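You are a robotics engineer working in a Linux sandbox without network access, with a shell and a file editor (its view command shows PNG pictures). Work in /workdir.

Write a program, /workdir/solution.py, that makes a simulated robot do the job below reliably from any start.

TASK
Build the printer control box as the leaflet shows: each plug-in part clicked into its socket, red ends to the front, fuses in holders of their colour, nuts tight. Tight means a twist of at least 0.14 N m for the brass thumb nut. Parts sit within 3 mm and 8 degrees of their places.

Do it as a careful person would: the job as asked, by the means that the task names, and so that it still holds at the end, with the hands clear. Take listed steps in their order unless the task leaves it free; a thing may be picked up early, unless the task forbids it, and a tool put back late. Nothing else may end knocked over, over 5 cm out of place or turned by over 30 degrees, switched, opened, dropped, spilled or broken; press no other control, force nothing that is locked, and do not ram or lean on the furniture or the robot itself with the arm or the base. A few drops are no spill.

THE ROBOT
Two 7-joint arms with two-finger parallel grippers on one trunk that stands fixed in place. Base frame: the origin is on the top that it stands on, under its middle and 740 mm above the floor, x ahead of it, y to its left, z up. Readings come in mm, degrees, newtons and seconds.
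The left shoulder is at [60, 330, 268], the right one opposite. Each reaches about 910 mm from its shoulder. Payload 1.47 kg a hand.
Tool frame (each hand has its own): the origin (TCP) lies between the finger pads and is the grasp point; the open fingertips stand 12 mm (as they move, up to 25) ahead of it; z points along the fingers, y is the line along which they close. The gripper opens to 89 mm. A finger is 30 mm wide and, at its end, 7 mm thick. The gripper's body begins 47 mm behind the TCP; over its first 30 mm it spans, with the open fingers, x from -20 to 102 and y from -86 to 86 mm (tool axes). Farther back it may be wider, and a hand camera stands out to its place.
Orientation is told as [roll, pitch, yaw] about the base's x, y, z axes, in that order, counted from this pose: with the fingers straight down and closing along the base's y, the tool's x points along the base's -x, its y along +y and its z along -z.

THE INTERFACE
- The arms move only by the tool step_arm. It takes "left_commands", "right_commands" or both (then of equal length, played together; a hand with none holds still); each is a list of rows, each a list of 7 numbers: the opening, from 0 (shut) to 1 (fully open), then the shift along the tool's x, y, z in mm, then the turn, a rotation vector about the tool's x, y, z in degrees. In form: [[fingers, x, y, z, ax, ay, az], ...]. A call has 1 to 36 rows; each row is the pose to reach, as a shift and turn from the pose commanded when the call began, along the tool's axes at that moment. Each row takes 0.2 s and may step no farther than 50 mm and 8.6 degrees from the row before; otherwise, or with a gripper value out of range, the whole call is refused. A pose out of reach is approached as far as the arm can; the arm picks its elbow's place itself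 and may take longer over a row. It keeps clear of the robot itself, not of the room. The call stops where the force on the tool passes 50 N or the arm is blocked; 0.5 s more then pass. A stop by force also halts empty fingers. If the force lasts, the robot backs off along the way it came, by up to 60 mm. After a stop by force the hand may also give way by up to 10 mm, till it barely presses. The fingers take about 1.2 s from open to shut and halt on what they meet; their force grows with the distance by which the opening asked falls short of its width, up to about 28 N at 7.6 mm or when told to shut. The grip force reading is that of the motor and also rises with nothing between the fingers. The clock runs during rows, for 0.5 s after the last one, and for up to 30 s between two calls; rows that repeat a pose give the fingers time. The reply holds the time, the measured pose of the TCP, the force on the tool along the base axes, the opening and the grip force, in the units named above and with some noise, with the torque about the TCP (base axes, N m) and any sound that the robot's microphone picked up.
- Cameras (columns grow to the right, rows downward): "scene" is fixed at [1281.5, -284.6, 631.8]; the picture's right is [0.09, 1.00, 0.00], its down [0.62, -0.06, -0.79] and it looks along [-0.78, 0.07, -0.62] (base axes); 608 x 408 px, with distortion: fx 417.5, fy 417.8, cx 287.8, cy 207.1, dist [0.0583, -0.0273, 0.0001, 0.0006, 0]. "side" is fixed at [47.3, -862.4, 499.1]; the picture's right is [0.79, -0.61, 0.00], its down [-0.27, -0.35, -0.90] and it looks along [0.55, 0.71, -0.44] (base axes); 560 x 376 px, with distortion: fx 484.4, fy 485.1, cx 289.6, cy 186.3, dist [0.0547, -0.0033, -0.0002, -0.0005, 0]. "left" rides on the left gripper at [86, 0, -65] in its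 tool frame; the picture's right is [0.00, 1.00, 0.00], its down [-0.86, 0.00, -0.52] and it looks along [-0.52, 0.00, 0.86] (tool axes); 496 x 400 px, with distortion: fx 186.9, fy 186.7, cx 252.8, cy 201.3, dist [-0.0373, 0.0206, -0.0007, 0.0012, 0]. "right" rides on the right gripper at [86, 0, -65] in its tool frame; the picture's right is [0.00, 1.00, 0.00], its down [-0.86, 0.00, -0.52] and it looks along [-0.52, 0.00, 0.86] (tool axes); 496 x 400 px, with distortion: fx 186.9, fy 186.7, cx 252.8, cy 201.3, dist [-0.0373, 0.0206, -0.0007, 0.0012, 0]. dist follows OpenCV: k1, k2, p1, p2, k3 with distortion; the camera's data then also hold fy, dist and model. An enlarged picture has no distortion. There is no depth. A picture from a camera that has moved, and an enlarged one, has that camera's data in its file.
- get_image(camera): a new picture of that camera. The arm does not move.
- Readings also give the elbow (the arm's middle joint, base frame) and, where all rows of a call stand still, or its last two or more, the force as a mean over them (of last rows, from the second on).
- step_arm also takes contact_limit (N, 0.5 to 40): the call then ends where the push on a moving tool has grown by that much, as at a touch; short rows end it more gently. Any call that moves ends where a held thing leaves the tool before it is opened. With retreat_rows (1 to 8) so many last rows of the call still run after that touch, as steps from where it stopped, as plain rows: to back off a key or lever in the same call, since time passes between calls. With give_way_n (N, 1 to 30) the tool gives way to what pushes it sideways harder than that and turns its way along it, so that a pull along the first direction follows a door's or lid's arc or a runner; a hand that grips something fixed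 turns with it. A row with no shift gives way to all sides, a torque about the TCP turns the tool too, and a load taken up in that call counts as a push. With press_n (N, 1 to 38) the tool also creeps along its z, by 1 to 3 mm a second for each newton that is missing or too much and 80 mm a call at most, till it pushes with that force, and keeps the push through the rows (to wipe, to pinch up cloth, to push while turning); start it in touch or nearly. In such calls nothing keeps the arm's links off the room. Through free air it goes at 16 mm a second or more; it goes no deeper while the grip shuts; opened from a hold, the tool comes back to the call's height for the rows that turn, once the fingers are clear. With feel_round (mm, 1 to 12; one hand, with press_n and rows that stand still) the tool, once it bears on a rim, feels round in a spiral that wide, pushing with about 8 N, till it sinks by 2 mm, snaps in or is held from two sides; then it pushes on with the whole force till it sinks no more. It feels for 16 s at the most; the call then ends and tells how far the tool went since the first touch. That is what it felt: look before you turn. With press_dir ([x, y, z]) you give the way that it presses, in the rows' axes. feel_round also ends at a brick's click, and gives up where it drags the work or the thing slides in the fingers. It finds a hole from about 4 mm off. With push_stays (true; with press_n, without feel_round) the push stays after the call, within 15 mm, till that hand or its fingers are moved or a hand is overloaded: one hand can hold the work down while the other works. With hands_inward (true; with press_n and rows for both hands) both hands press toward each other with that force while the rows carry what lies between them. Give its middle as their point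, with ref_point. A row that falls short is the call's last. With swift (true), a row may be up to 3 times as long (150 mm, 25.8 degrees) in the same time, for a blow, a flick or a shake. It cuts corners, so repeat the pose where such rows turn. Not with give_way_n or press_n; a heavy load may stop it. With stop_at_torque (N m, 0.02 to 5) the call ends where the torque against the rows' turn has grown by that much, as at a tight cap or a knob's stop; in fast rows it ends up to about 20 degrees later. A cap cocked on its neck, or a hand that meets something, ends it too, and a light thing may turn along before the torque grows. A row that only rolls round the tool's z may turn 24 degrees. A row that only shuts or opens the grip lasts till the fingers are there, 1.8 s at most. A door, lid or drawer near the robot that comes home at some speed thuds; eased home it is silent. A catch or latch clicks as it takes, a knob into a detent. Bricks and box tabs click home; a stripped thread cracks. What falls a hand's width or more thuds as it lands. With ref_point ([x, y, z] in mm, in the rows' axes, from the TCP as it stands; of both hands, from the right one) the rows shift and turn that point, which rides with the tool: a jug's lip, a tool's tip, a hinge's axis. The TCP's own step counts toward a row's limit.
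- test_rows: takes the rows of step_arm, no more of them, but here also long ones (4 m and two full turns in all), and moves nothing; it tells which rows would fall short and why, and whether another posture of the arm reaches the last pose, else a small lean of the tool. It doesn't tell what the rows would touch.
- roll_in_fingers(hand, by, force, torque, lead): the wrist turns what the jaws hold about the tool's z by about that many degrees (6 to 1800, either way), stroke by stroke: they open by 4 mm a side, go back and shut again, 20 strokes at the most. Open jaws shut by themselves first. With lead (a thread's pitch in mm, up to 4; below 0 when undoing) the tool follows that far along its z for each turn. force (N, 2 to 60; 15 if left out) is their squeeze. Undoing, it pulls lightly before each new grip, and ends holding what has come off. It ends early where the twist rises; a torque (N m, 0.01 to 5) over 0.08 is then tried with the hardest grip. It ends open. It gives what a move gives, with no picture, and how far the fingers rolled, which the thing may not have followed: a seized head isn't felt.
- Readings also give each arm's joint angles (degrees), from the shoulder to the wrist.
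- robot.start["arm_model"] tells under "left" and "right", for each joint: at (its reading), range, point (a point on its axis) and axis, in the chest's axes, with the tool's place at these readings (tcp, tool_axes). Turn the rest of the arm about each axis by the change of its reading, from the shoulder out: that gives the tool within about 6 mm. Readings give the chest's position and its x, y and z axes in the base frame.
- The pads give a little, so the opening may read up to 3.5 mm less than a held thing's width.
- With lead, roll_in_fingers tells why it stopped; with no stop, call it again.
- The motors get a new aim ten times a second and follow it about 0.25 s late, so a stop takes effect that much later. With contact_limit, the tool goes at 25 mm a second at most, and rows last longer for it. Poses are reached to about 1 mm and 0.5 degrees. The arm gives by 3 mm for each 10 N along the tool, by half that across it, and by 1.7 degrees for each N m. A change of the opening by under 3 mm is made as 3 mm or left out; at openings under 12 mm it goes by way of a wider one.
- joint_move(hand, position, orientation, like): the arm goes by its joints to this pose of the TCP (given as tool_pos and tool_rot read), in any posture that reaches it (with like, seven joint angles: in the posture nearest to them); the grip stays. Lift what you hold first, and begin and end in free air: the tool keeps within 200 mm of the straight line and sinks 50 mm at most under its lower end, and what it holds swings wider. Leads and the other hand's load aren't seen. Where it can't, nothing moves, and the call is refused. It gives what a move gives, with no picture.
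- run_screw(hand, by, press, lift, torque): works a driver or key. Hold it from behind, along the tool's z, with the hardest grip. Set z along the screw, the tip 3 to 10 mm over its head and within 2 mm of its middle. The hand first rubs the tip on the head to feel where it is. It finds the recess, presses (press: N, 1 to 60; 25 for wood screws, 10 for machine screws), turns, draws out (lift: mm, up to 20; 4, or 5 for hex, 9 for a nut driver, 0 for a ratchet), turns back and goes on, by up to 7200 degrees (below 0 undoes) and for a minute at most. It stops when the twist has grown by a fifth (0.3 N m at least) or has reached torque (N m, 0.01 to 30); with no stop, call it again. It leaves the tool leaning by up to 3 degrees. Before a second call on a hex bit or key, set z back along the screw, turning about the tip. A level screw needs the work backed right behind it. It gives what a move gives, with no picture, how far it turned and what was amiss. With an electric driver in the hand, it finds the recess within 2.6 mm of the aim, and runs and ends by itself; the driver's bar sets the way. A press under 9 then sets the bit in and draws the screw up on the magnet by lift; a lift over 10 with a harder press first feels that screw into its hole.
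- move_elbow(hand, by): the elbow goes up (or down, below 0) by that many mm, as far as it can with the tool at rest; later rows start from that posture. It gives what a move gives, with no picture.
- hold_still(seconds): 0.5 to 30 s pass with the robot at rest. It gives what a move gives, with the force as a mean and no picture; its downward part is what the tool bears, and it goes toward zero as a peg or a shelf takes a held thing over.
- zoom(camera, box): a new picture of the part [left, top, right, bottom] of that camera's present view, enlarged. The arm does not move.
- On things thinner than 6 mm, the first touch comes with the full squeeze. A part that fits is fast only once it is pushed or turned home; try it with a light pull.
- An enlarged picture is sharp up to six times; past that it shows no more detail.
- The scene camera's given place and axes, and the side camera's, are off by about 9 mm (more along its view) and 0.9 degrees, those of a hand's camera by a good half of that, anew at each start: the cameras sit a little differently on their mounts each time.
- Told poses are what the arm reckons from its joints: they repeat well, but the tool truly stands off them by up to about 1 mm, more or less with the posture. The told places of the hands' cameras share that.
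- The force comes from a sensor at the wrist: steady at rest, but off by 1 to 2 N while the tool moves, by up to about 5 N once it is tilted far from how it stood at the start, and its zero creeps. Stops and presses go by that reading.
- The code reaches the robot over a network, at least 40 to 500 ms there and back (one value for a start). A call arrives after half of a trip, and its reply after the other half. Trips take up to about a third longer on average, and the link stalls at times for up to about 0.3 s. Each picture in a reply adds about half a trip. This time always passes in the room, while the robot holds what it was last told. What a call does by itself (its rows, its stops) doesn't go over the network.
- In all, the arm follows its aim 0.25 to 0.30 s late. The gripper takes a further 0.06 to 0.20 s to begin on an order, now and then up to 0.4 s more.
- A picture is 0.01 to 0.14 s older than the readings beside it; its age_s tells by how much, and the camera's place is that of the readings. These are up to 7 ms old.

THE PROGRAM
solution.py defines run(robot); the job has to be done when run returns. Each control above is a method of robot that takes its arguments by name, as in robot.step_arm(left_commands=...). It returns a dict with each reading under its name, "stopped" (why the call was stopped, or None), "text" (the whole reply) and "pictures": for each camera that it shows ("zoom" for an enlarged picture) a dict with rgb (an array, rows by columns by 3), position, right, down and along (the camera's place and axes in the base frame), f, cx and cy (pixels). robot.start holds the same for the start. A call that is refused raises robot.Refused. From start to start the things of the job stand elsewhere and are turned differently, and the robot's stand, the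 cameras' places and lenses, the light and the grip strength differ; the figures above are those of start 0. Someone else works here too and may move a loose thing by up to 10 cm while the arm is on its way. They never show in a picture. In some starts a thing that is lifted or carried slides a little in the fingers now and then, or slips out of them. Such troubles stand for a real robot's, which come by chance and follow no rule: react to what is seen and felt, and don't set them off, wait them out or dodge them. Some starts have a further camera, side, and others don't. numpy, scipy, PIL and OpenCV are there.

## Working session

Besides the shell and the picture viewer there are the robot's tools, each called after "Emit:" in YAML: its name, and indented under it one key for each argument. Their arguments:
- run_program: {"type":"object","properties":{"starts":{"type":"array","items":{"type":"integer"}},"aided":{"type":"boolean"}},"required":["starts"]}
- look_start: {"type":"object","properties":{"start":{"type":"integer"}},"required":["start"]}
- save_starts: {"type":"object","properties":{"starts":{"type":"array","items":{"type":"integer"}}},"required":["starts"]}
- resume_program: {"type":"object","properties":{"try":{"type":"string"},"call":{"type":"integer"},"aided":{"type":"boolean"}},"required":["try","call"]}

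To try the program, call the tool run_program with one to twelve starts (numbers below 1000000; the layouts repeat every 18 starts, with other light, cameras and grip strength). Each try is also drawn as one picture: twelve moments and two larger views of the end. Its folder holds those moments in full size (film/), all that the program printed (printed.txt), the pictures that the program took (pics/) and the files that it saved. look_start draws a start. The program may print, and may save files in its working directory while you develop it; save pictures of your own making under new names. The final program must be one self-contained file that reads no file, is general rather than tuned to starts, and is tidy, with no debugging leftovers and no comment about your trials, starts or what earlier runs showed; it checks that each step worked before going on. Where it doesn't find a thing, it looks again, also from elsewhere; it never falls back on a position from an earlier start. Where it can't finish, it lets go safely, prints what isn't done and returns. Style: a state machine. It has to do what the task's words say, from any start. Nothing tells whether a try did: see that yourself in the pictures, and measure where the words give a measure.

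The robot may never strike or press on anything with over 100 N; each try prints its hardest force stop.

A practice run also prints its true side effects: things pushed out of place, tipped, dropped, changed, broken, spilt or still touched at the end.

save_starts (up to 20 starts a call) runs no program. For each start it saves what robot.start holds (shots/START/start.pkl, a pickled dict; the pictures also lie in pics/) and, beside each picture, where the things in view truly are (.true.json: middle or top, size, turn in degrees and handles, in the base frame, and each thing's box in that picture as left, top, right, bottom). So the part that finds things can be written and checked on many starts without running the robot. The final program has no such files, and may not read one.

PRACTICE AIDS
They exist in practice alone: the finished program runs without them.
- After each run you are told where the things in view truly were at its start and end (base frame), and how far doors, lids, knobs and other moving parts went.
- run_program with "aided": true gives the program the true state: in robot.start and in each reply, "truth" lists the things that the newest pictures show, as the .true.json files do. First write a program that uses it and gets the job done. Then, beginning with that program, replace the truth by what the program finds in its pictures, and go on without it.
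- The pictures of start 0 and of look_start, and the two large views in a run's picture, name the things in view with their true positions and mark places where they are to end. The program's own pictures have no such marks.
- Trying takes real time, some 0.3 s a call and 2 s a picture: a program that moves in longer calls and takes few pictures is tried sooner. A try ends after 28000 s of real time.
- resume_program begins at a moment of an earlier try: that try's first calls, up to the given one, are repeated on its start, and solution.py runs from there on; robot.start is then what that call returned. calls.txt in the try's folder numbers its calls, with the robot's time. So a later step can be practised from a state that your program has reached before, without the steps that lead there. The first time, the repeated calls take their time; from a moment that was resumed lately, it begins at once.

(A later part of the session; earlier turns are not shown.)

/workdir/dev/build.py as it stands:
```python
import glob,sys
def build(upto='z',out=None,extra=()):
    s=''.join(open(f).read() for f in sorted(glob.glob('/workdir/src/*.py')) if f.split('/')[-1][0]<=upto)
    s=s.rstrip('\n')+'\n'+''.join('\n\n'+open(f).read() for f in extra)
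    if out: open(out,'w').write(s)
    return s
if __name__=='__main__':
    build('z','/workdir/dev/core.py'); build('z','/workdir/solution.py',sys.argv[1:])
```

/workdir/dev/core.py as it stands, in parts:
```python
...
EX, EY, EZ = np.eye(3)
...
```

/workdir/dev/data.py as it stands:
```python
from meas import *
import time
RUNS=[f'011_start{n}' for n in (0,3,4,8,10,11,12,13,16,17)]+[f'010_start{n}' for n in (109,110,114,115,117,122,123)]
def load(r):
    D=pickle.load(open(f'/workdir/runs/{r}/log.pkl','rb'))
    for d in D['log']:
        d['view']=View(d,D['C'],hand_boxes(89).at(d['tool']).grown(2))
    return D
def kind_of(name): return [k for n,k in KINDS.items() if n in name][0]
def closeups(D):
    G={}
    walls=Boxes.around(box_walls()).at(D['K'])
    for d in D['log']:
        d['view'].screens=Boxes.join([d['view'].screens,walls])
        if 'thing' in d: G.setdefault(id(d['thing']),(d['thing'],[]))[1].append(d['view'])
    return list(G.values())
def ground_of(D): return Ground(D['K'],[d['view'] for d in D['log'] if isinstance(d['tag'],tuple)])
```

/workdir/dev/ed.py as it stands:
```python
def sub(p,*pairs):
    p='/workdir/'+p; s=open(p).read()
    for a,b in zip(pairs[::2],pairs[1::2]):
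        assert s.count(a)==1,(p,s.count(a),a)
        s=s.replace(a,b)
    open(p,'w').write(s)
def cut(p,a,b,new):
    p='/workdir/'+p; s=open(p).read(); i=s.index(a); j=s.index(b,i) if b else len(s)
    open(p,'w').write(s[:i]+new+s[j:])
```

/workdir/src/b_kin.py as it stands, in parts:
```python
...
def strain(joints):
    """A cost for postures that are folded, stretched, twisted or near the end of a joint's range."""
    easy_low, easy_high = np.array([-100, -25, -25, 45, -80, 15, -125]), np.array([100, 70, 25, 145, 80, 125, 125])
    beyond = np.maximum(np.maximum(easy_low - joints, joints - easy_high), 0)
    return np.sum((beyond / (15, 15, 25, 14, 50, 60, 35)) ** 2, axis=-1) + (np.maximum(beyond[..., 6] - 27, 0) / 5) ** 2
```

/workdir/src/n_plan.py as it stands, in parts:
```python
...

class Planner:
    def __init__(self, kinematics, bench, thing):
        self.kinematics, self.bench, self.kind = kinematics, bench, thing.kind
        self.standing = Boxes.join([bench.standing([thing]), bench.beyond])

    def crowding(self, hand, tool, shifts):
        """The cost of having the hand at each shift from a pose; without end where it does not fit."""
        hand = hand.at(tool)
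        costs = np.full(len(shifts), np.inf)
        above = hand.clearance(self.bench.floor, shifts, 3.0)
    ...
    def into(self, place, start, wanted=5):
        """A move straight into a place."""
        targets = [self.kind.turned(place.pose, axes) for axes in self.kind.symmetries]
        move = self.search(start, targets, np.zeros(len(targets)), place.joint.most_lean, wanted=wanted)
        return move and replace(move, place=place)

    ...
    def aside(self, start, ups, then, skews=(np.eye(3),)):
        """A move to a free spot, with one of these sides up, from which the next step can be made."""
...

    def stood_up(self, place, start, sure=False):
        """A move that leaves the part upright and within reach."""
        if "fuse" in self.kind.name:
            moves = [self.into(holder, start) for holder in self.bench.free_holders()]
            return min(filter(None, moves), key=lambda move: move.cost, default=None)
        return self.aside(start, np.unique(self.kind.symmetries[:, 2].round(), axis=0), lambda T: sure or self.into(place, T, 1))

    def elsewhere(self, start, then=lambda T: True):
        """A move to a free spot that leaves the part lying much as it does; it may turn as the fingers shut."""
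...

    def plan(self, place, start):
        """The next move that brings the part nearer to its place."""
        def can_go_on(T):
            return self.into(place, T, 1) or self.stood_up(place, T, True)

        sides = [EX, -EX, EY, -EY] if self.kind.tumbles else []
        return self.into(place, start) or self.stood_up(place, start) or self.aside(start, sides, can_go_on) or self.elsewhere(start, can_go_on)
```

```bash
cd /workdir && cat src/l_bench.py src/g_kinds.py
```

```text
# ----------------------------------------------------------------------------
# The bench: what stands where
# ----------------------------------------------------------------------------
LEAFLET_WIDTH, LEAFLET_HEIGHT, LEAFLET_LEAN = 420.0, 305.0, 28.0
SEARCH_AREA = np.array([(-510.0, -192.0), (510.0, 300.0)])  # from the box's middle
FOUND = 0.42  # the score from which a part counts as seen


def robot_boxes(shoulders):
    solids = [block("", 104, 104, (-30, 60)), block("", (-30, 85), 56, (-30, 120)), block("", 40, 40, (0, 700))]
    for x, y, _ in shoulders:
        solids.append(block("", (x - 80, x + 82), (y - 62, y + 62), (-30, 0)))
    slab = Boxes.around([block("", 100, 26, (0, 330)), block("", 126, 33, (0, 14))])
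    return Boxes.join([Boxes.around(solids)] + [slab.at(pose((x, y, 0), turn(EZ, yaw))) for x, y, _ in shoulders for yaw in range(0, 180, 30)])


@dataclass(frozen=True)
class Joint:
    """How a part goes into its seat; the heights are those of the part over the seat."""

    fit: str  # loose, snug (pushed home), snap (pushed until it clicks) or thread
    mouth: float  # where it meets the rim
    inside: float  # below this it has found the opening
    most_lean: float = 10.0  # of the tool


PLUG = Joint("snap", 6.0, 3.6)
BLADES = Joint("snap", 6.5, 4.0, 25)
HOLDER = Joint("loose", 5.5, 3.0, 60)


@dataclass(eq=False)
class Place:
    """Where a part belongs: a pose on its host."""

    name: str
    kind: Kind
    host: object  # the box, or the place of the part that carries this one
    offset: tuple
    joint: Joint
    part: Thing = None

    @property
    def carrier(self):
        return self.host.part if isinstance(self.host, Place) else self.host

    @property
    def pose(self):
        return self.carrier.pose @ pose(self.offset)

    def seat_for(self, thing):
        """Of the poses that a part may have here, the one nearest to its own."""
        return min((thing.kind.turned(self.pose, axes) for axes in thing.kind.symmetries), key=partial(angle_between, thing.pose))

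    def has(self, thing, height):
        """Whether a part stands straight in this place, at most so far above its seat."""
        seat = self.seat_for(thing)
        offset = thing.middle - apply(seat, thing.kind.shape.middle)
        rises = thing.corners[:, 2] - apply(seat, thing.kind.shape.hull)[:, 2]
        return np.hypot(*offset[:2]) < 2.5 and angle_between(seat, thing.pose) < 9 and -3 < offset[2] < height and np.ptp(rises) < 3


def leaflet_places(box):
    """All places, in the leaflet's order."""
    def each(name, host, spots, z, joint):
        return [Place(name + f" {k + 1}" * (len(spots) > 1), KINDS[name], host, (*spot, z), joint) for k, spot in enumerate(spots)]

    board, = each("mainboard", box, [(0, 0)], 10, Joint("loose", 6, 2, 25))
    lid, = each("lid", box, [(0, 0)], 16, Joint("loose", 30, 2.5, 60))
    plugs = [place for name, spots in SOCKETS.items() for place in each(name, board, spots, PCB_TOP, BLADES if "fuse" in name else PLUG)]
    return [board, *plugs, *each("grommet", box, NOTCHES, 24, Joint("snug", 22, 12)), lid,
            *each("nut", box, STUDS, 48.6, Joint("thread", 12, 8, 1)),
            *each("fan", lid, [(0, 0)], 33, Joint("snap", 10, 6)), *each("guard", lid, [(0, 0)], 46.5, Joint("snap", 6.5, 4))]


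class Bench:
    """The fixed things, and the parts that have been found."""

    def __init__(self, kit, shoulders):
        self.kit, self.to_kit = kit, inverse(kit)
        self.ground = None
        self.things = []
        self.box = Thing(BOX, kit)
        self.places = leaflet_places(self.box)
        self.mistaken = []  # finds that a close look did not bear out
        self.floor = Boxes.around([block("", *BOARD.T, (-100, 0)), block("", 2400, 2400, (-300, -BOARD_THICKNESS))]).at(kit)
        self.fixtures = Boxes.join([Boxes.around(box_walls() + box_bosses() + fuse_holders() + [MAINBOARD_STAND]).at(kit), robot_boxes(shoulders)])
        self.beyond = Boxes.around([block("", 1600, (SEARCH_AREA[1, 1], 900), (-50, 70))]).at(kit)
        self.leaflet = self.leaflet_boxes(0, BOARD[1, 1], 0, 740)
        self.unexplored = Boxes.around([block("", *SEARCH_AREA.T, (0, 55))]).at(kit)

    def leaflet_boxes(self, x, y, yaw, width=LEAFLET_WIDTH):
        foot = self.kit @ pose((x, y, -BOARD_THICKNESS), turn(EZ, yaw) @ turn(EX, -LEAFLET_LEAN))
        return Boxes.around([block("", width + 16, (-1, 200), (0, LEAFLET_HEIGHT))]).at(foot)

    def standing(self, without=()):
        """All that rises above the table and the kit board."""
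        return Boxes.join([self.fixtures, self.leaflet] + [thing.boxes for thing in self.things if thing not in without])

    def obstacles(self, without=()):
        return Boxes.join([self.floor, self.beyond, self.standing(without)] + ([] if self.things else [self.unexplored]))

    def of_kind(self, kind):
        return [thing for thing in self.things if thing.kind is kind]

    def loose(self):
        return [thing for thing in self.things if all(place.part is not thing for place in self.places)]

    def free_holders(self):
        holders = [Place("spare holder", None, Thing(HOLDERS, self.kit), (*at, 0), HOLDER) for at in FUSE_HOLDERS]
        return [place for place in holders if all(np.linalg.norm(thing.middle - apply(place.pose, 10 * EZ)) > 9 for thing in self.things)]

    def screen(self, views, without=()):
        for view in views:
            view.screens = Boxes.join([view.hand, self.standing(without), self.floor.grown(-3).only([0])])

    def floors(self, kind, point, leeway):
        """The levels on which a part near a point may rest."""
        top, inset, reach = self.kit[2, 3], self.ground.inset(point), leeway + kind.shape.radius
        if np.all(np.abs(apply(self.to_kit, point)[:2]) < (95, 60)):
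            return list(top + np.arange(4, 62, 4.0))
        if kind.name == "mainboard":
            return list(top + MAINBOARD_RISE - np.arange(0, 9 if inset > 0 else 21, 4.0))
        return [top] if inset > reach else [top - BOARD_THICKNESS] if inset < -reach else list(top - np.arange(0, 13, 4.0))

    def find_leaflet(self, views):
        """Its foot is where the dark table ends behind the kit board, along a line of its width."""
        points = grid(np.arange(-520, 520, 2.0), np.arange(150, 420, 2.0), -BOARD_THICKNESS)
        flat, near = apply(self.kit, points), points[..., 1] < BOARD[1, 1] + 45
        total, count = np.zeros(points.shape[:2]), np.zeros(points.shape[:2])
        for view in views:
            view.screens = Boxes.join([view.hand] + [thing.boxes.grown(3) for thing in self.of_kind(KINDS["lid"])])
            seen = view.shows(view.project(flat), 3) & (self.ground.inset(view.on_level(view.project(flat), self.kit[2, 3])) < -2)
            if seen.sum() > 500:
                seen[seen] = view.sees(flat[seen])
            if np.sum(seen & near) > 500:
                tone = sample(view.smooth, view.project(flat))[..., 0] + 1
                total += seen * (2 * ramp(tone / np.percentile(tone[seen & near], 40), 1.15, 1.5) - 1)
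                count += seen
        paper = (total / np.maximum(count, 1)).astype(np.float32)
        along = np.linspace(-0.49, 0.49, 30) * LEAFLET_WIDTH
        ends = np.array([-0.5, 0.5]) * LEAFLET_WIDTH
        probes = [(lattice(along, (3, 6)), 1), (lattice(along, (-3, -10, -20)), -1),
                  (lattice(ends * 0.985, range(4, 40, 6)), 0.2), (lattice(ends * 1.03, range(-10, 10, 6)), -0.2)]
        lines = lattice(np.arange(-200, 201, 8.0), np.arange(BOARD[1, 1], 350, 2.0), np.arange(-25, 25.1, 1.0))
        lines = lines[lines[:, 1] - LEAFLET_WIDTH / 2 * np.abs(np.sin(np.radians(lines[:, 2]))) > BOARD[1, 1]]
        middles, ways = lines[:, :1] + 1j * lines[:, 1:2] - complex(*points[0, 0, :2]), np.exp(1j * np.radians(lines[:, 2:]))
        scores = 0
        for offsets, weight in probes:
            cells = (middles + ways * (offsets @ (1, 1j))) / 2
            scores = scores + weight * ndimage.map_coordinates(paper, [cells.imag, cells.real], order=0).mean(1)
        if scores.max() > 0.8:
            self.leaflet = self.leaflet_boxes(*lines[np.argmax(scores)])

    def chart(self, views, marks):
        """A grid over the search area, and how much of each mark the views show at its points."""
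        points = apply(self.kit, grid(*(np.arange(*span, 3.0) for span in SEARCH_AREA.T)))
        points[..., 2] = self.ground.level(points) + 9
        self.screen(views)
        total, count = np.zeros((2, len(marks), *points.shape[:2]))
        for view in views:
            seen = view.shows(view.project(points), 3)
            seen[seen] = view.sees(points[seen])
            bare = seen.copy()
            if "black" in marks:
                behind = view.on_level(view.project(points[seen]), points[seen][:, 2:] - 11)
                bare[seen] = view.sees(behind) & (apply(self.to_kit, behind)[:, 1] > SEARCH_AREA[0, 1])
            for window in ndimage.find_objects(seen.astype(int)):
                shares = np.maximum(self.ground.evidence(view, points[window], marks), 0)
                if "black" in marks:
                    shares[marks.index("black")] = np.maximum(shares[marks.index("black")], self.ground.roughness(view, points[window]))
                weights = np.array([bare if mark == "black" else seen for mark in marks])
                total[(..., *window)] += shares * weights[(..., *window)]
                count += weights
        total *= ramp(self.ground.inset(points), -170, -20)
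        return points, dict(zip(marks, total / np.maximum(count, min(2, len(views)))))

    def best_views(self, views, point, radius, count=4):
        """The sharpest views of a point, each from another side."""
        rim = point + radius * np.array([EX, -EX, EY, -EY, 0 * EZ])
        worth = np.array([view.sees(rim).mean() ** 3 * view.f / np.linalg.norm(view.eye - point) for view in views])
        chosen = []
        while len(chosen) < count and worth.max() > 0.1:
            chosen.append(views[np.argmax(worth)])
            worth *= [ramp(np.linalg.norm(view.eye - chosen[-1].eye), 10, 100) for view in views]
        return chosen

    def candidates(self, views, points, chart, kinds):
        """Poses for these kinds, tried where their mark shows most."""
        radius = max(kind.shape.radius for kind in kinds)
        chart = cv2.GaussianBlur(chart, (0, 0), radius / 8) - cv2.GaussianBlur(chart, (0, 0), radius / 3)
        lacking = sum(kind.count - len(self.of_kind(kind)) for kind in kinds)
        found = []
        for _ in range(lacking + 7):
            peak = np.unravel_index(np.argmax(chart), chart.shape)
            if chart[peak] < 0.02 or sum(thing.score > FOUND + 0.2 for thing in found) >= lacking:
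                break
            centre, leeway = points[peak] + (0, 0, radius / 6 * (radius > 50)), 4 + radius / 3
            chart[np.linalg.norm(points - points[peak], axis=2) < 1.1 * radius] = 0
            chosen = self.best_views(views, centre, 0.7 * radius)
            if chosen:
                rivals = [Thing(kind, *search_pose(kind, chosen, self.ground, centre, leeway, self.floors(kind, centre, leeway), 3))
                          for kind in kinds]
                best = max(rivals, key=lambda thing: thing.score)
                twins = [thing for thing in found if np.linalg.norm(thing.middle - best.middle) < 0.7 * radius]
                if all(twin.score < best.score for twin in twins):
                    found = [thing for thing in found if thing not in twins] + [best]
        return found

    def discover(self, views):
        """Adds the parts that the views show and that are still unaccounted for, the large ones first."""
        for smallest, largest in ((50, 200), (0, 50)):
            kinds = [k for k in KINDS.values() if len(self.of_kind(k)) < k.count and smallest < k.shape.radius < largest]
            if kinds:
                points, charts = self.chart(views, sorted({kind.mark for kind in kinds}))
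            for (mark, _), group in itertools.groupby(kinds, key=lambda kind: (kind.mark, kind.shape.radius > 22)):
                found = self.candidates(views, points, charts[mark], list(group))
                for thing in sorted(found, key=lambda thing: -thing.score):
                    doubted = any(old.kind is thing.kind and np.linalg.norm(old.middle - thing.middle) < 6 for old in self.mistaken)
                    crowded = any(thing.boxes.clearance(other.boxes, enough=1.0)[0] < -3 for other in self.things)
                    if thing.score > FOUND + (0.15 if doubted or crowded else -0.12) and len(self.of_kind(thing.kind)) < thing.kind.count:
                        self.things.append(thing)
                        near = np.linalg.norm(points - thing.middle, axis=2) < thing.kind.shape.radius + 20
                        near[near] = thing.boxes.distances(points[near]).min(1) < 4 + thing.kind.shape.radius / 10
                        for chart in charts.values():
                            chart[near] = 0
                self.screen(views)
            if smallest and kinds:
                self.find_leaflet(views)


# ----------------------------------------------------------------------------
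# Kinds of parts
# ----------------------------------------------------------------------------
@dataclass(eq=False)
class Handle:
    """A block of a part that the fingers can shut on, along one of the part's axes."""

    axis: int
    low: np.ndarray
    high: np.ndarray
    cost: float

    @property
    def width(self):
        return (self.high - self.low)[self.axis]


def handles(axes, xs, ys, zs, cost=0.0):
    corners = block("", xs, ys, zs).corners
    return [Handle("xyz".index(axis), corners.min(0), corners.max(0), cost) for axis in axes]


class Kind:
    """A kind of part: its shape, the colour that marks it out, its handles and the ways it can lie."""

    def __init__(self, name, count, solids, mark, grips, symmetry=1, tumbles=True, bulk=None, reversible=False):
        self.name, self.count, self.mark, self.handles, self.tumbles = name, count, mark, grips, tumbles
        self.shape = Shape(solids, 1.0 if tumbles else 2.5)
        self.boxes = Boxes.around(bulk or solids)
        self.symmetries = np.array([turn(EZ, 360 * k / symmetry) for k in range(symmetry)])
        self.spins = self.symmetries[:max(symmetry // 2, 1)]
        if reversible:
            self.symmetries = np.vstack([self.symmetries, self.symmetries @ turn(EX, 180)])
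        ups = [up for up in itertools.product((0, 1, -1), repeat=3) if any(up)]
        self.rests = [swing(up, EZ) for up in (ups if tumbles else itertools.product((0, 1, -1), (0, 1, -1), (10,)))]

    def turned(self, T, axes):
        """The pose T, turned about the part's middle by a turn given in the part's frame."""
        return T @ pose(self.shape.middle - axes @ self.shape.middle, axes)

    @cached_property
    def aspects(self):
        return Aspects(self.shape, 48 if self.tumbles else 128)


KINDS = {kind.name: kind for kind in (
    Kind("mainboard", 1, mainboard_solids(), "green", handles("y", 36, (-9, 3), (2, 21.6)), tumbles=False),
    Kind("lid", 1, lid_solids(), "grey", handles("xy", 46.8, 46.8, (33, 43)), 2, tumbles=False,
         bulk=[block("", 180, 110, (30, 33)), block("", 173, 110, (0, 30)), block("", 46.8, 46.8, (33, 43))]),
    Kind("guard", 1, guard_solids(), "yellow", handles("x", 47, 47, (0, 9)), 4, bulk=[block("", 47, 47, (0, 9))]),
    Kind("fan", 1, fan_solids(), "black", handles("x", 40, 40, (0, 20)) + handles("z", 40, 40, (0, 20), 3), 4),
    Kind("nut", 2, nut_solids(), "brass", handles("x", 21.6, 8, (0, 12)) + handles("z", 15, 15, (0, 12), 3), 24,
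         bulk=[block("", 21.6, 21.6, (0, 12))], reversible=True),
    Kind("driver", 5, driver_solids(), "blue", handles("xy", 13, 12.9, (9, 21.7)) + handles("xy", 15, (-10.9, 10.3), (7, 8.6), 1)
         + handles("z", 13, 12.9, (0, 21.7), 1)),
    Kind("relay", 1, relay_solids(), "blue", handles("xy", 19, 15, (7, 22)) + handles("z", 16, 12, (0, 22), 1), 2),
    Kind("terminal", 3, terminal_solids(), "green", handles("xy", 15, 12, (7, 21)) + handles("z", 13, 9, (0, 21), 1)),
    *(Kind(f"{colour} fuse", 1, fuse_solids(colour), colour, handles("xy", 5.5, 19, (7, 20)) + handles("z", 3.6, 14.5, (0, 20), 2), 2)
      for colour in ("red", "yellow")),
    Kind("wifi", 1, wifi_solids(), "purple", handles("xy", (-4.5, 11.5), 13, (8.6, 17.5)) + handles("xy", 24.8, 15.9, (7, 8.6), 2)
         + handles("z", (-4.5, 9), 11, (0, 17.5), 1)),
    Kind("grommet", 2, grommet_solids(), "black", handles("xy", 12, 23.6, (0, 21.7)) + handles("z", 12, 23.6, (0, 21.7), 1), 2))}
BOX = Kind("box", 1, box_walls(), "orange", [], tumbles=False)
HOLDERS = Kind("fuse holders", 1, fuse_holders(), "black", [])


@dataclass(eq=False)
class Thing:
    """One part, where it was last seen."""

    kind: Kind
    pose: np.ndarray
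    score: float = 1.0

    @property
    def middle(self):
        return apply(self.pose, self.kind.shape.middle)

    @property
    def boxes(self):
        return self.kind.boxes.at(self.pose)

    @property
    def corners(self):
        return apply(self.pose, self.kind.shape.hull)
```

```bash
cd /workdir && cat dev/trace.py dev/sum.sh dev/show.sh dev/ed.py && sed -n 1,200p dev/p1.py
```

```text
import pickle, time, sys, traceback, re, os
_f=open('log.txt','w'); _pics=open('pics.pkl','wb'); _J=[]; _n=[0,0]
os.makedirs('snap',exist_ok=True)
def print(*a): _f.write(' '.join(map(str,a))+'\n'); _f.flush()
def _r(v,n=1): return '('+' '.join(f'{x:.{n}f}' for x in v)+')'
def _K(T):
    b=_J[0].bench; return T if b is None else b.to_kit@T
def _P(T): T=_K(T); return _r(T[:3,3])+f' t{tilt_of(T):.0f} y{heading(T[:3,0]):.0f}'
def _D(A,B): d=inverse(A)@B; return _r(d[:3,3])+_r(turn_vector(d[:3,:3]))
_call=Arm.call
def call(self,control,**a):
    who=[f.name for f in traceback.extract_stack()[:-1] if f.name not in('run','w','play','line','shift','<module>','look')][-2:]
    try: r=_call(self,control,**a)
    except Setback as e: print('   REFUSED',e,self.joints,np.round(a.get('like',0))); raise
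    _n[0]+=1
    extra=[l for l in r['text'].split('\n') if not re.match(r'(left|right)[_ ]|time_s|chest|stops so far',l)]
    if control!='zoom':
        o={k:v for k,v in a.items() if k in('contact_limit','press_n','feel_round','torque','by','lead','give_way_n','stop_at_torque')}
        print(f'   #{_n[0]} {r["time_s"]:.0f}s','/'.join(who),control[:4],' '.join(f'{k[0]}{v:.3g}' for k,v in o.items()),_r(_K(self.tool)[:3,3]),'F'+_r(self.force),f'w{self.width}',re.sub(r'stopped in row (\d+) \(\w+ hand\): the force on the tool changed by[^|]*',r'TOUCH\1',' | '.join(extra))[:400])
    return r
Arm.call=call
_look=Arm.look
def look(self,*a):
    v=_look(self,*a); who=[f.name for f in traceback.extract_stack()[:-1] if f.name!='w'][-1]; b=_J[0].bench
    pickle.dump(dict(self.readings['pictures']['zoom'],n=_n[1],tag=who,tool=self.tool,width=self.width,C=self.correction,truth=self.readings.get('truth'),K=b and b.kit,
        things=b and [(t.kind.name,t.pose,t is _J[0].thing) for t in b.things],ground=b and b.ground and (b.ground.grey,b.ground.board)),_pics); _pics.flush()
    print(f'   pic {_n[1]} {who}'); _n[1]+=1
    return v
Arm.look=look
def _truth(t):
    tr=[x for x in _J[0].arm.readings.get('truth') or [] if t.kind.name in x['name']]
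    if not tr: return ''
    x=min(tr,key=lambda x:np.linalg.norm(x['centre']-t.middle)); return ' err'+_r(_J[0].bench.to_kit[:3,:3]@(t.middle-x['centre']))+f" tt{x.get('tilt',0):.0f}"
def _wrap(cls,name,before,after):
    f=getattr(cls,name)
    def w(self,*a,**k):
        b=before(self,*a) if before else None; r=f(self,*a,**k); s=after(self,b,r,*a)
        if s: print(' ',name,s)
        return r
    w.__name__=name; setattr(cls,name,w)
_wrap(Hands,'refind',lambda s,t,*a:t.pose,lambda s,b,r,t,*a:f'{r} {t.score:.2f} d{_D(b,t.pose)} {_P(t.pose)}{_truth(t)}')
_wrap(Hands,'study_hold',lambda s,*a:s.grasp,lambda s,b,r,*a:f'{s.held.score:.2f} d(tool){_r(apply(inverse(s.grasp),s.held.kind.shape.middle)-apply(inverse(b),s.held.kind.shape.middle))}{_r(turn_vector((inverse(s.grasp)@b)[:3,:3]))} w{s.arm.width}{_truth(s.held)}')
_wrap(Hands,'refind_host',lambda s,p:p.carrier.pose,lambda s,b,r,p:f'{p.carrier.score:.2f} d{_D(b,p.carrier.pose)} {_P(p.carrier.pose)}{_truth(p.carrier)}')
_wrap(Hands,'insert',lambda *a:_n[0],lambda s,b,r,p:f'{r} calls {_n[0]-b} off{_r((s.arm.tool-p.seat_for(s.held)@s.grasp)[:3,3]@s.arm.tool[:3,:3]*(1,1,-1))}')
_wrap(Planner,'plan',None,lambda s,b,m,*a:m and f'w{m.width:.0f} open{m.opening:.0f} {lean_of(m.start@m.grasp):.0f}/{lean_of(m.target@m.grasp):.0f} c{m.cost:.1f} -> {m.place.name if m.place else _P(m.target)}')
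_wrap(Job,'inspect',None,lambda s,b,r:s.thing and f'{s.thing.score:.2f} {_P(s.thing.pose)}{_truth(s.thing)}')
_wrap(Bench,'discover',lambda s,*a:list(s.things),lambda s,b,r,*a:' '.join(f'{t.kind.name[:3]}{_r(apply(s.to_kit,t.middle)[:2],0)}{t.score:.2f}' for t in s.things if t not in b) or 'nothing')
class _Pk(pickle.Pickler):
    def persistent_id(s,o):
        if isinstance(o,Kind): return ('kind',o.name)
        if o is _J[0].robot: return ('robot',)
        if isinstance(o,type) and globals().get(o.__name__) is o and o.__module__==Job.__module__: return ('cls',o.__name__)
def _chosen(s,b,r):
    with open(f'snap/{_n[0]}.pkl','wb') as f:
        keep=s.arm.readings; s.arm.readings={k:v for k,v in keep.items() if k!='pictures'}; _Pk(f).dump(s); s.arm.readings=keep
    print(f'== {s.place and s.place.name} call {_n[0]} t {s.arm.readings["time_s"]:.0f} cpu {time.process_time():.0f}')
_wrap(Job,'choose',None,_chosen)
def run(robot):
    job=Job(robot)
    if 'SNAP' in globals():
        import io,base64,zlib
        class U(pickle.Unpickler):
            def persistent_load(s,p): return robot if p[0]=='robot' else globals()[p[1]] if p[0]=='cls' else {**KINDS,'box':BOX,'fuse holders':HOLDERS}[p[1]]
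        old=U(io.BytesIO(zlib.decompress(base64.b64decode(SNAP)))).load(); _n[0]=SNAP_CALL
        job.__dict__.update(old.__dict__); job.arm.readings.update(robot.start); job.find_box=job.choose
        fresh=leaflet_places(job.bench.box)
        for a,b in zip(fresh,job.bench.places): a.part=b.part
        job.bench.places=fresh; job.hands=Hands(job.arm,job.bench)
    _J.append(job)
    try: experiment(job) if 'experiment' in globals() else job.run()
    except Exception: print(traceback.format_exc())
    print('END',job.arm.readings['time_s'],'cpu',time.process_time())
#!/bin/bash
# sum.sh RUN : short digest
for d in /workdir/runs/$1*; do echo "## $(basename $d)"; grep -E "^[^ ]|insert ->|heard|REFUSED|passed its" $d/log.txt | sed -E 's/ cpu.*//; s/  insert -> tool frame/ /; s/clicked //; s/^ +(#[0-9]+) [0-9]+s ([a-z_]+).* (p[0-9.]+) .*(heard: [a-z]+).*/\1 \2 \3 \4/' | cut -c1-${2:-130} | tr '\n' ' ' | sed 's/== /\n/g'; echo; done
#!/bin/bash
# show.sh RUN_start from to
awk -v a=$2 -v b=$3 '/^   #/{n=substr($1,2)+0} n>=a&&n<=b' /workdir/runs/$1/log.txt | grep -v "${4:-zzzz}" | sed -E 's/^ +//; s/ (step|join) / /; s/ [0-9]+s / /; s/ +/ /g' | cut -c1-${5:-170}
def sub(p,*pairs):
    p='/workdir/'+p; s=open(p).read()
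    for a,b in zip(pairs[::2],pairs[1::2]):
        assert s.count(a)==1,(p,s.count(a),a)
        s=s.replace(a,b)
    open(p,'w').write(s)
def cut(p,a,b,new):
    p='/workdir/'+p; s=open(p).read(); i=s.index(a); j=s.index(b,i) if b else len(s)
    open(p,'w').write(s[:i]+new+s[j:])
from data import *
import glob
from multiprocessing import Pool
def bench_of(n):
    D=pickle.load(open(f'/workdir/dev/benches/{n}.pkl','rb'))
    B=Bench(D['K'],[Kinematics(D['start'],s).shoulder for s in ('left','right')]); B.leaflet=B.leaflet_boxes(*D['leaflet'])
    B.things=[Thing(KINDS[k],T) for k,T in D['things']]
    return B,Kinematics(D['start'],D['side'])
def job(n):
    B,kin=bench_of(n); s=f'L{n}:'; t0=time.process_time(); nm=0
    for pl in B.places:
        loose=[t for t in B.of_kind(pl.kind) if not any(p.part is t for p in B.places)]; th=loose[0]; d=[]; odd=False
        for step in range(5):
            t1=time.process_time(); m=Planner(kin,B,th).plan(pl,th.pose); dt=time.process_time()-t1
            if m is None: d.append(f'NONE{dt:.0f}s K{apply(B.to_kit,th.middle).round()} r{np.linalg.norm((th.middle-kin.shoulder)[:2]):.0f} t{tilt_of(th.pose):.0f}'); odd=True; break
            d.append(f'w{m.width:.0f}:{lean_of(m.start@m.grasp):.0f}/{lean_of(m.target@m.grasp):.0f}c{m.cost:.0f}'+(str(np.array(m.postures).round().astype(int).tolist()).replace(' ','').replace('[','(').replace(']',')') if strain(np.array(m.postures)).max()>3 else '')+(f'({dt:.0f}s)' if dt>5 else '')); th.pose=m.target; nm+=1
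            odd|=strain(np.array(m.postures)).max()>3 or m.cost>9 or dt>5 or step>1
            if m.place is pl: break
        th.pose=pl.pose; pl.part=th
        if odd or len(sys.argv)==2: s+=f' {pl.kind.name}['+' '.join(d)+']'
    return s+f' moves {nm} cpu {time.process_time()-t0:.0f}'
if __name__=='__main__':
    with Pool(2) as p:
        for s in p.imap(job,sys.argv[1:] or [n for n in range(18) if n!=5]): print(s)
```

```bash
cd /workdir && PYTHONPATH=dev python3 - <<'E'
from ed import *
cut('src/n_plan.py','    def plan(self, place, start):',None,'''    def plan(self, place, start):
        """The next move that brings the part nearer to its place; a detour is better than a contorted arm."""
        def can_go_on(T):
            return comes_easy(self.into(place, T, 1)) or comes_easy(self.stood_up(place, T, True))

        def ways():
            yield self.into(place, start)
            yield self.stood_up(place, start)
            yield self.aside(start, [EX, -EX, EY, -EY] if self.kind.tumbles else [], can_go_on)
            yield self.elsewhere(start, can_go_on)

        best = None
        for move in filter(None, ways()):
            if not best or strain(move.postures[0]) < strain(best.postures[0]) - 3:
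                best = move
            if comes_easy(best):
                break
        return best


''')
sub('src/n_plan.py','''class Planner:
''','''def comes_easy(move):
    return bool(move) and strain(move.postures[0]) < 7


class Planner:
''','lambda T: sure or self.into(place, T, 1))','lambda T: sure or comes_easy(self.into(place, T, 1)))')
E
python3 dev/build.py dev/trace.py && cd dev && OMP_NUM_THREADS=1 python3 p1.py 3 6 7 11 16 | cut -c1-1500
```

```text
L3: driver[w13:1/5c7 w13:55/35c11((10,44,0,166,8,-85,5),(6,7,0,146,42,52,32)) w13:0/0c2] driver[w13:11/15c4 w13:20/70c10 w13:0/0c1] driver[w13:34/60c12 w13:0/0c1] driver[w22:30/25c9((14,-14,5,172,34,47,-8),(9,8,0,143,35,44,41)) w13:15/75c11 w13:0/0c1] relay[w22:31/30c8 w15:20/70c8 w19:0/0c1] wifi[w13:45/45c13 w16:0/0c2] terminal[w15:28/65c10 w12:5/5c7((3,24,0,119,3,32,160),(12,23,0,117,1,46,11))] terminal[w15:22/70c8 w12:5/5c7((3,24,0,119,3,32,160),(11,26,0,111,1,48,10))] red fuse[w19:1/0c6(5s) w19:75/15c23((-23,44,0,116,91,74,-159),(-1,37,9,102,-14,27,-163)) w6:0/0c2] moves 36 cpu 14
L6: driver[w22:31/30c6 w13:15/75c8 w13:0/0c1] driver[w13:44/50c9 w13:0/0c2] driver[w13:18/75c10 w13:0/0c1] driver[w13:16/20c5 w13:20/70c10 w13:0/0c1] driver[w13:18/75c14((4,-17,11,172,48,28,56),(-34,74,0,54,48,112,-142)) w13:0/0c1] relay[w19:24/20c3 w19:30/60c6 w19:0/0c1] wifi[w16:60/40c12 w16:0/0c2] terminal[w15:29/30c5 w15:20/70c9 w12:0/0c8((-11,30,0,107,0,42,-11),(-23,13,22,133,-9,35,-163))] terminal[w15:17/75c8 w12:0/0c8((-11,30,0,107,0,42,-11),(-21,17,20,128,-9,37,-163))] yellow fuse[NONE37s K[186. -41.   3.] r648 t89] moves 34 cpu 45
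L7: driver[w13:38/55c10 w13:0/0c1] driver[w22:11/10c4 w13:20/70c14 w13:0/0c1] driver[w22:6/5c3 w13:20/70c14 w13:0/0c1] driver[w21:38/10c10 w13:15/75c15 w13:0/0c2] driver[w22:35/35c19((12,-13,12,172,18,55,6),(-12,43,0,91,44,56,60)) w13:20/70c14 w13:0/0c1] terminal[w15:3/0c3 w15:20/70c11 w15:0/0c2] terminal[w15:38/55c13 w12:0/0c8((0,40,0,91,0,49,0),(-16,10,16,137,-5,34,-163))] terminal[w15:18/75c9 w12:0/0c8((-11,48,0,76,0,56,9),(-16,13,15,132,-6,35,-163))] red fuse[w19:14/15c9 w19:70/20c17((-43,36,0,127,71,75,-162),(-8,51,0,69,2,79,5)) w6:0/0c2] moves 38 cpu 18
L11: driver[w13:34/60c15 w13:0/0c1] driver[w13:35/60c12 w13:0/0c1] driver[w22:6/5c3 w13:20/70c9 w13:0/0c1] driver[w22:24/25c5 w13:20/70c9 w13:0/0c1] relay[w19:30/30c6 w19:25/65c6 w19:0/0c1] terminal[w15:17/75c15 w15:0/0c2] terminal[w12:35/35c12((69,-11,0,170,-9,55,-4),(26,43,0,87,3,85,5)) w12:60/30c10((37,46,0,157,15,-81,6),(33,12,0,140,-70,25,-62)) w12:0/0c2] grommet[w12:1/0c2 w12:25/65c6 w12:0/0c1] moves 36 cpu 11
L16: driver[w13:38/55c12((-9,-11,0,169,50,49,26),(1,40,0,102,47,78,-147)) w13:0/0c1] driver[w22:4/0c5 w13:20/70c9 w13:0/0c1] driver[w13:43/50c10 w13:0/0c1] driver[w13:19/75c12((37,-19,0,170,14,46,25),(-34,68,0,65,48,108,-146)) w13:0/0c1] relay[w19:30/25c4 w19:20/70c7 w19:0/0c1] terminal[w15:1/0c2 w15:20/70c7 w15:0/0c1] terminal[w15:30/30c13((-29,-28,60,172,41,62,-8),(21,42,0,89,5,79,8)) w15:20/70c8 w12:0/0c2] terminal[w12:6/0c6 w12:20/70c8 w12:0/0c1] red fuse[w19:2/0c11 w19:70/20c18((-35,34,0,130,99,67,-163),(-7,55,0,61,3,83,7)) w6:0/0c2] moves 37 cpu 18
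```

```bash
cd /workdir && OMP_NUM_THREADS=1 timeout 570 python3 dev/mock.py 2>&1 | cut -c1-260 | tail -30
```

```text
L0: moves 33 The control box is built. | END 1622.529986407877 cpu 19.418438531
L1: moves 37 The control box is built. | END 1793.6461366403082 cpu 26.549239068
L2: moves 36 The control box is built. | END 1746.210532704852 cpu 22.596900555
L3: moves 36 The control box is built. | END 1751.0720186052763 cpu 25.264869917
L4: moves 32 The control box is built. | END 1559.128668669813 cpu 18.570402138
L6: moves 36 yellow fuse: no grasp reaches the part | The control box is built. | END 1796.4758832459495 cpu 95.83674572
L7: moves 38 The control box is built. | END 1845.182199939501 cpu 31.031498095
L8: moves 35 The control box is built. | END 1701.3129711457123 cpu 19.962410786
L9: moves 35 The control box is built. | END 1695.2997588477263 cpu 21.342082567
L10: moves 24 red fuse: no grasp reaches the part | red fuse: no grasp reaches the part | red fuse: no grasp reaches the part | red fuse: no grasp reaches the part | red fuse: no grasp reaches the part | red fuse: no grasp reaches the part | red fuse: no grasp
L11: moves 36 The control box is built. | END 1723.2484636873407 cpu 21.366381523
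L12: moves 35 The control box is built. | END 1705.9401398392185 cpu 20.299083848
L13: moves 35 The control box is built. | END 1735.1450485740081 cpu 20.551139571
L14: moves 33 The control box is built. | END 1630.8473636068852 cpu 20.163010189
L15: moves 32 The control box is built. | END 1593.589879881732 cpu 18.550211839
L16: moves 37 The control box is built. | END 1743.760287064465 cpu 27.535680082
L17: moves 37 The control box is built. | END 1806.192202549764 cpu 25.755901615
```

```bash
cd /workdir && PYTHONPATH=dev python3 - <<'E'
from ed import *
cut('src/n_plan.py','    def plan(self, place, start):',None,'''    def ways(self, place, start, suits):
        """First moves of ever longer ways to a place, whose next move suits."""
        def goes_in(T):
            return suits(self.into(place, T, 1))

        def goes_on(T):
            return goes_in(T) or suits(self.stood_up(T))

        yield self.into(place, start)
        yield self.stood_up(start, goes_in)
        yield self.aside(start, [EX, -EX, EY, -EY] if self.kind.tumbles else [], goes_on)
        yield self.elsewhere(start, goes_on)

    def plan(self, place, start):
        """The next move that brings the part nearer to its place; a detour is better than a contorted arm."""
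        best = None
        for move in filter(None, self.ways(place, start, comes_easy)):
            if not best or strain(move.postures[0]) < strain(best.postures[0]) - 3:
                best = move
            if comes_easy(best):
                break
        return best or next(filter(None, self.ways(place, start, bool)), None)


''')
sub('src/n_plan.py','def stood_up(self, place, start, sure=False):','def stood_up(self, start, then=lambda T: True):','lambda T: sure or comes_easy(self.into(place, T, 1)))','then)')
E
python3 dev/build.py dev/trace.py && OMP_NUM_THREADS=1 python3 dev/mock.py 10 0 | cut -c1-200; grep -A400 "== red fuse" /tmp/mock/10/log.txt | grep -E "plan|==" | head -8
```

```text
L10: moves 35 The control box is built. | END 1726.5928012074708 cpu 102.58237812
L0: moves 33 The control box is built. | END 1622.529986407877 cpu 18.902126905
== red fuse call 765 t 1169 cpu 15
  plan w20 open30 2/0 c6.6 -> (-144.9 -101.4 2.7) t90 y146
  plan w19 open29 75/15 c29.7 -> spare holder
  plan w6 open16 0/0 c1.8 -> red fuse
== grommet 1 call 859 t 1321 cpu 100
  plan w12 open22 0/0 c1.5 -> grommet 1
== grommet 2 call 891 t 1368 cpu 100
  plan w12 open22 1/0 c1.0 -> grommet 2
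```

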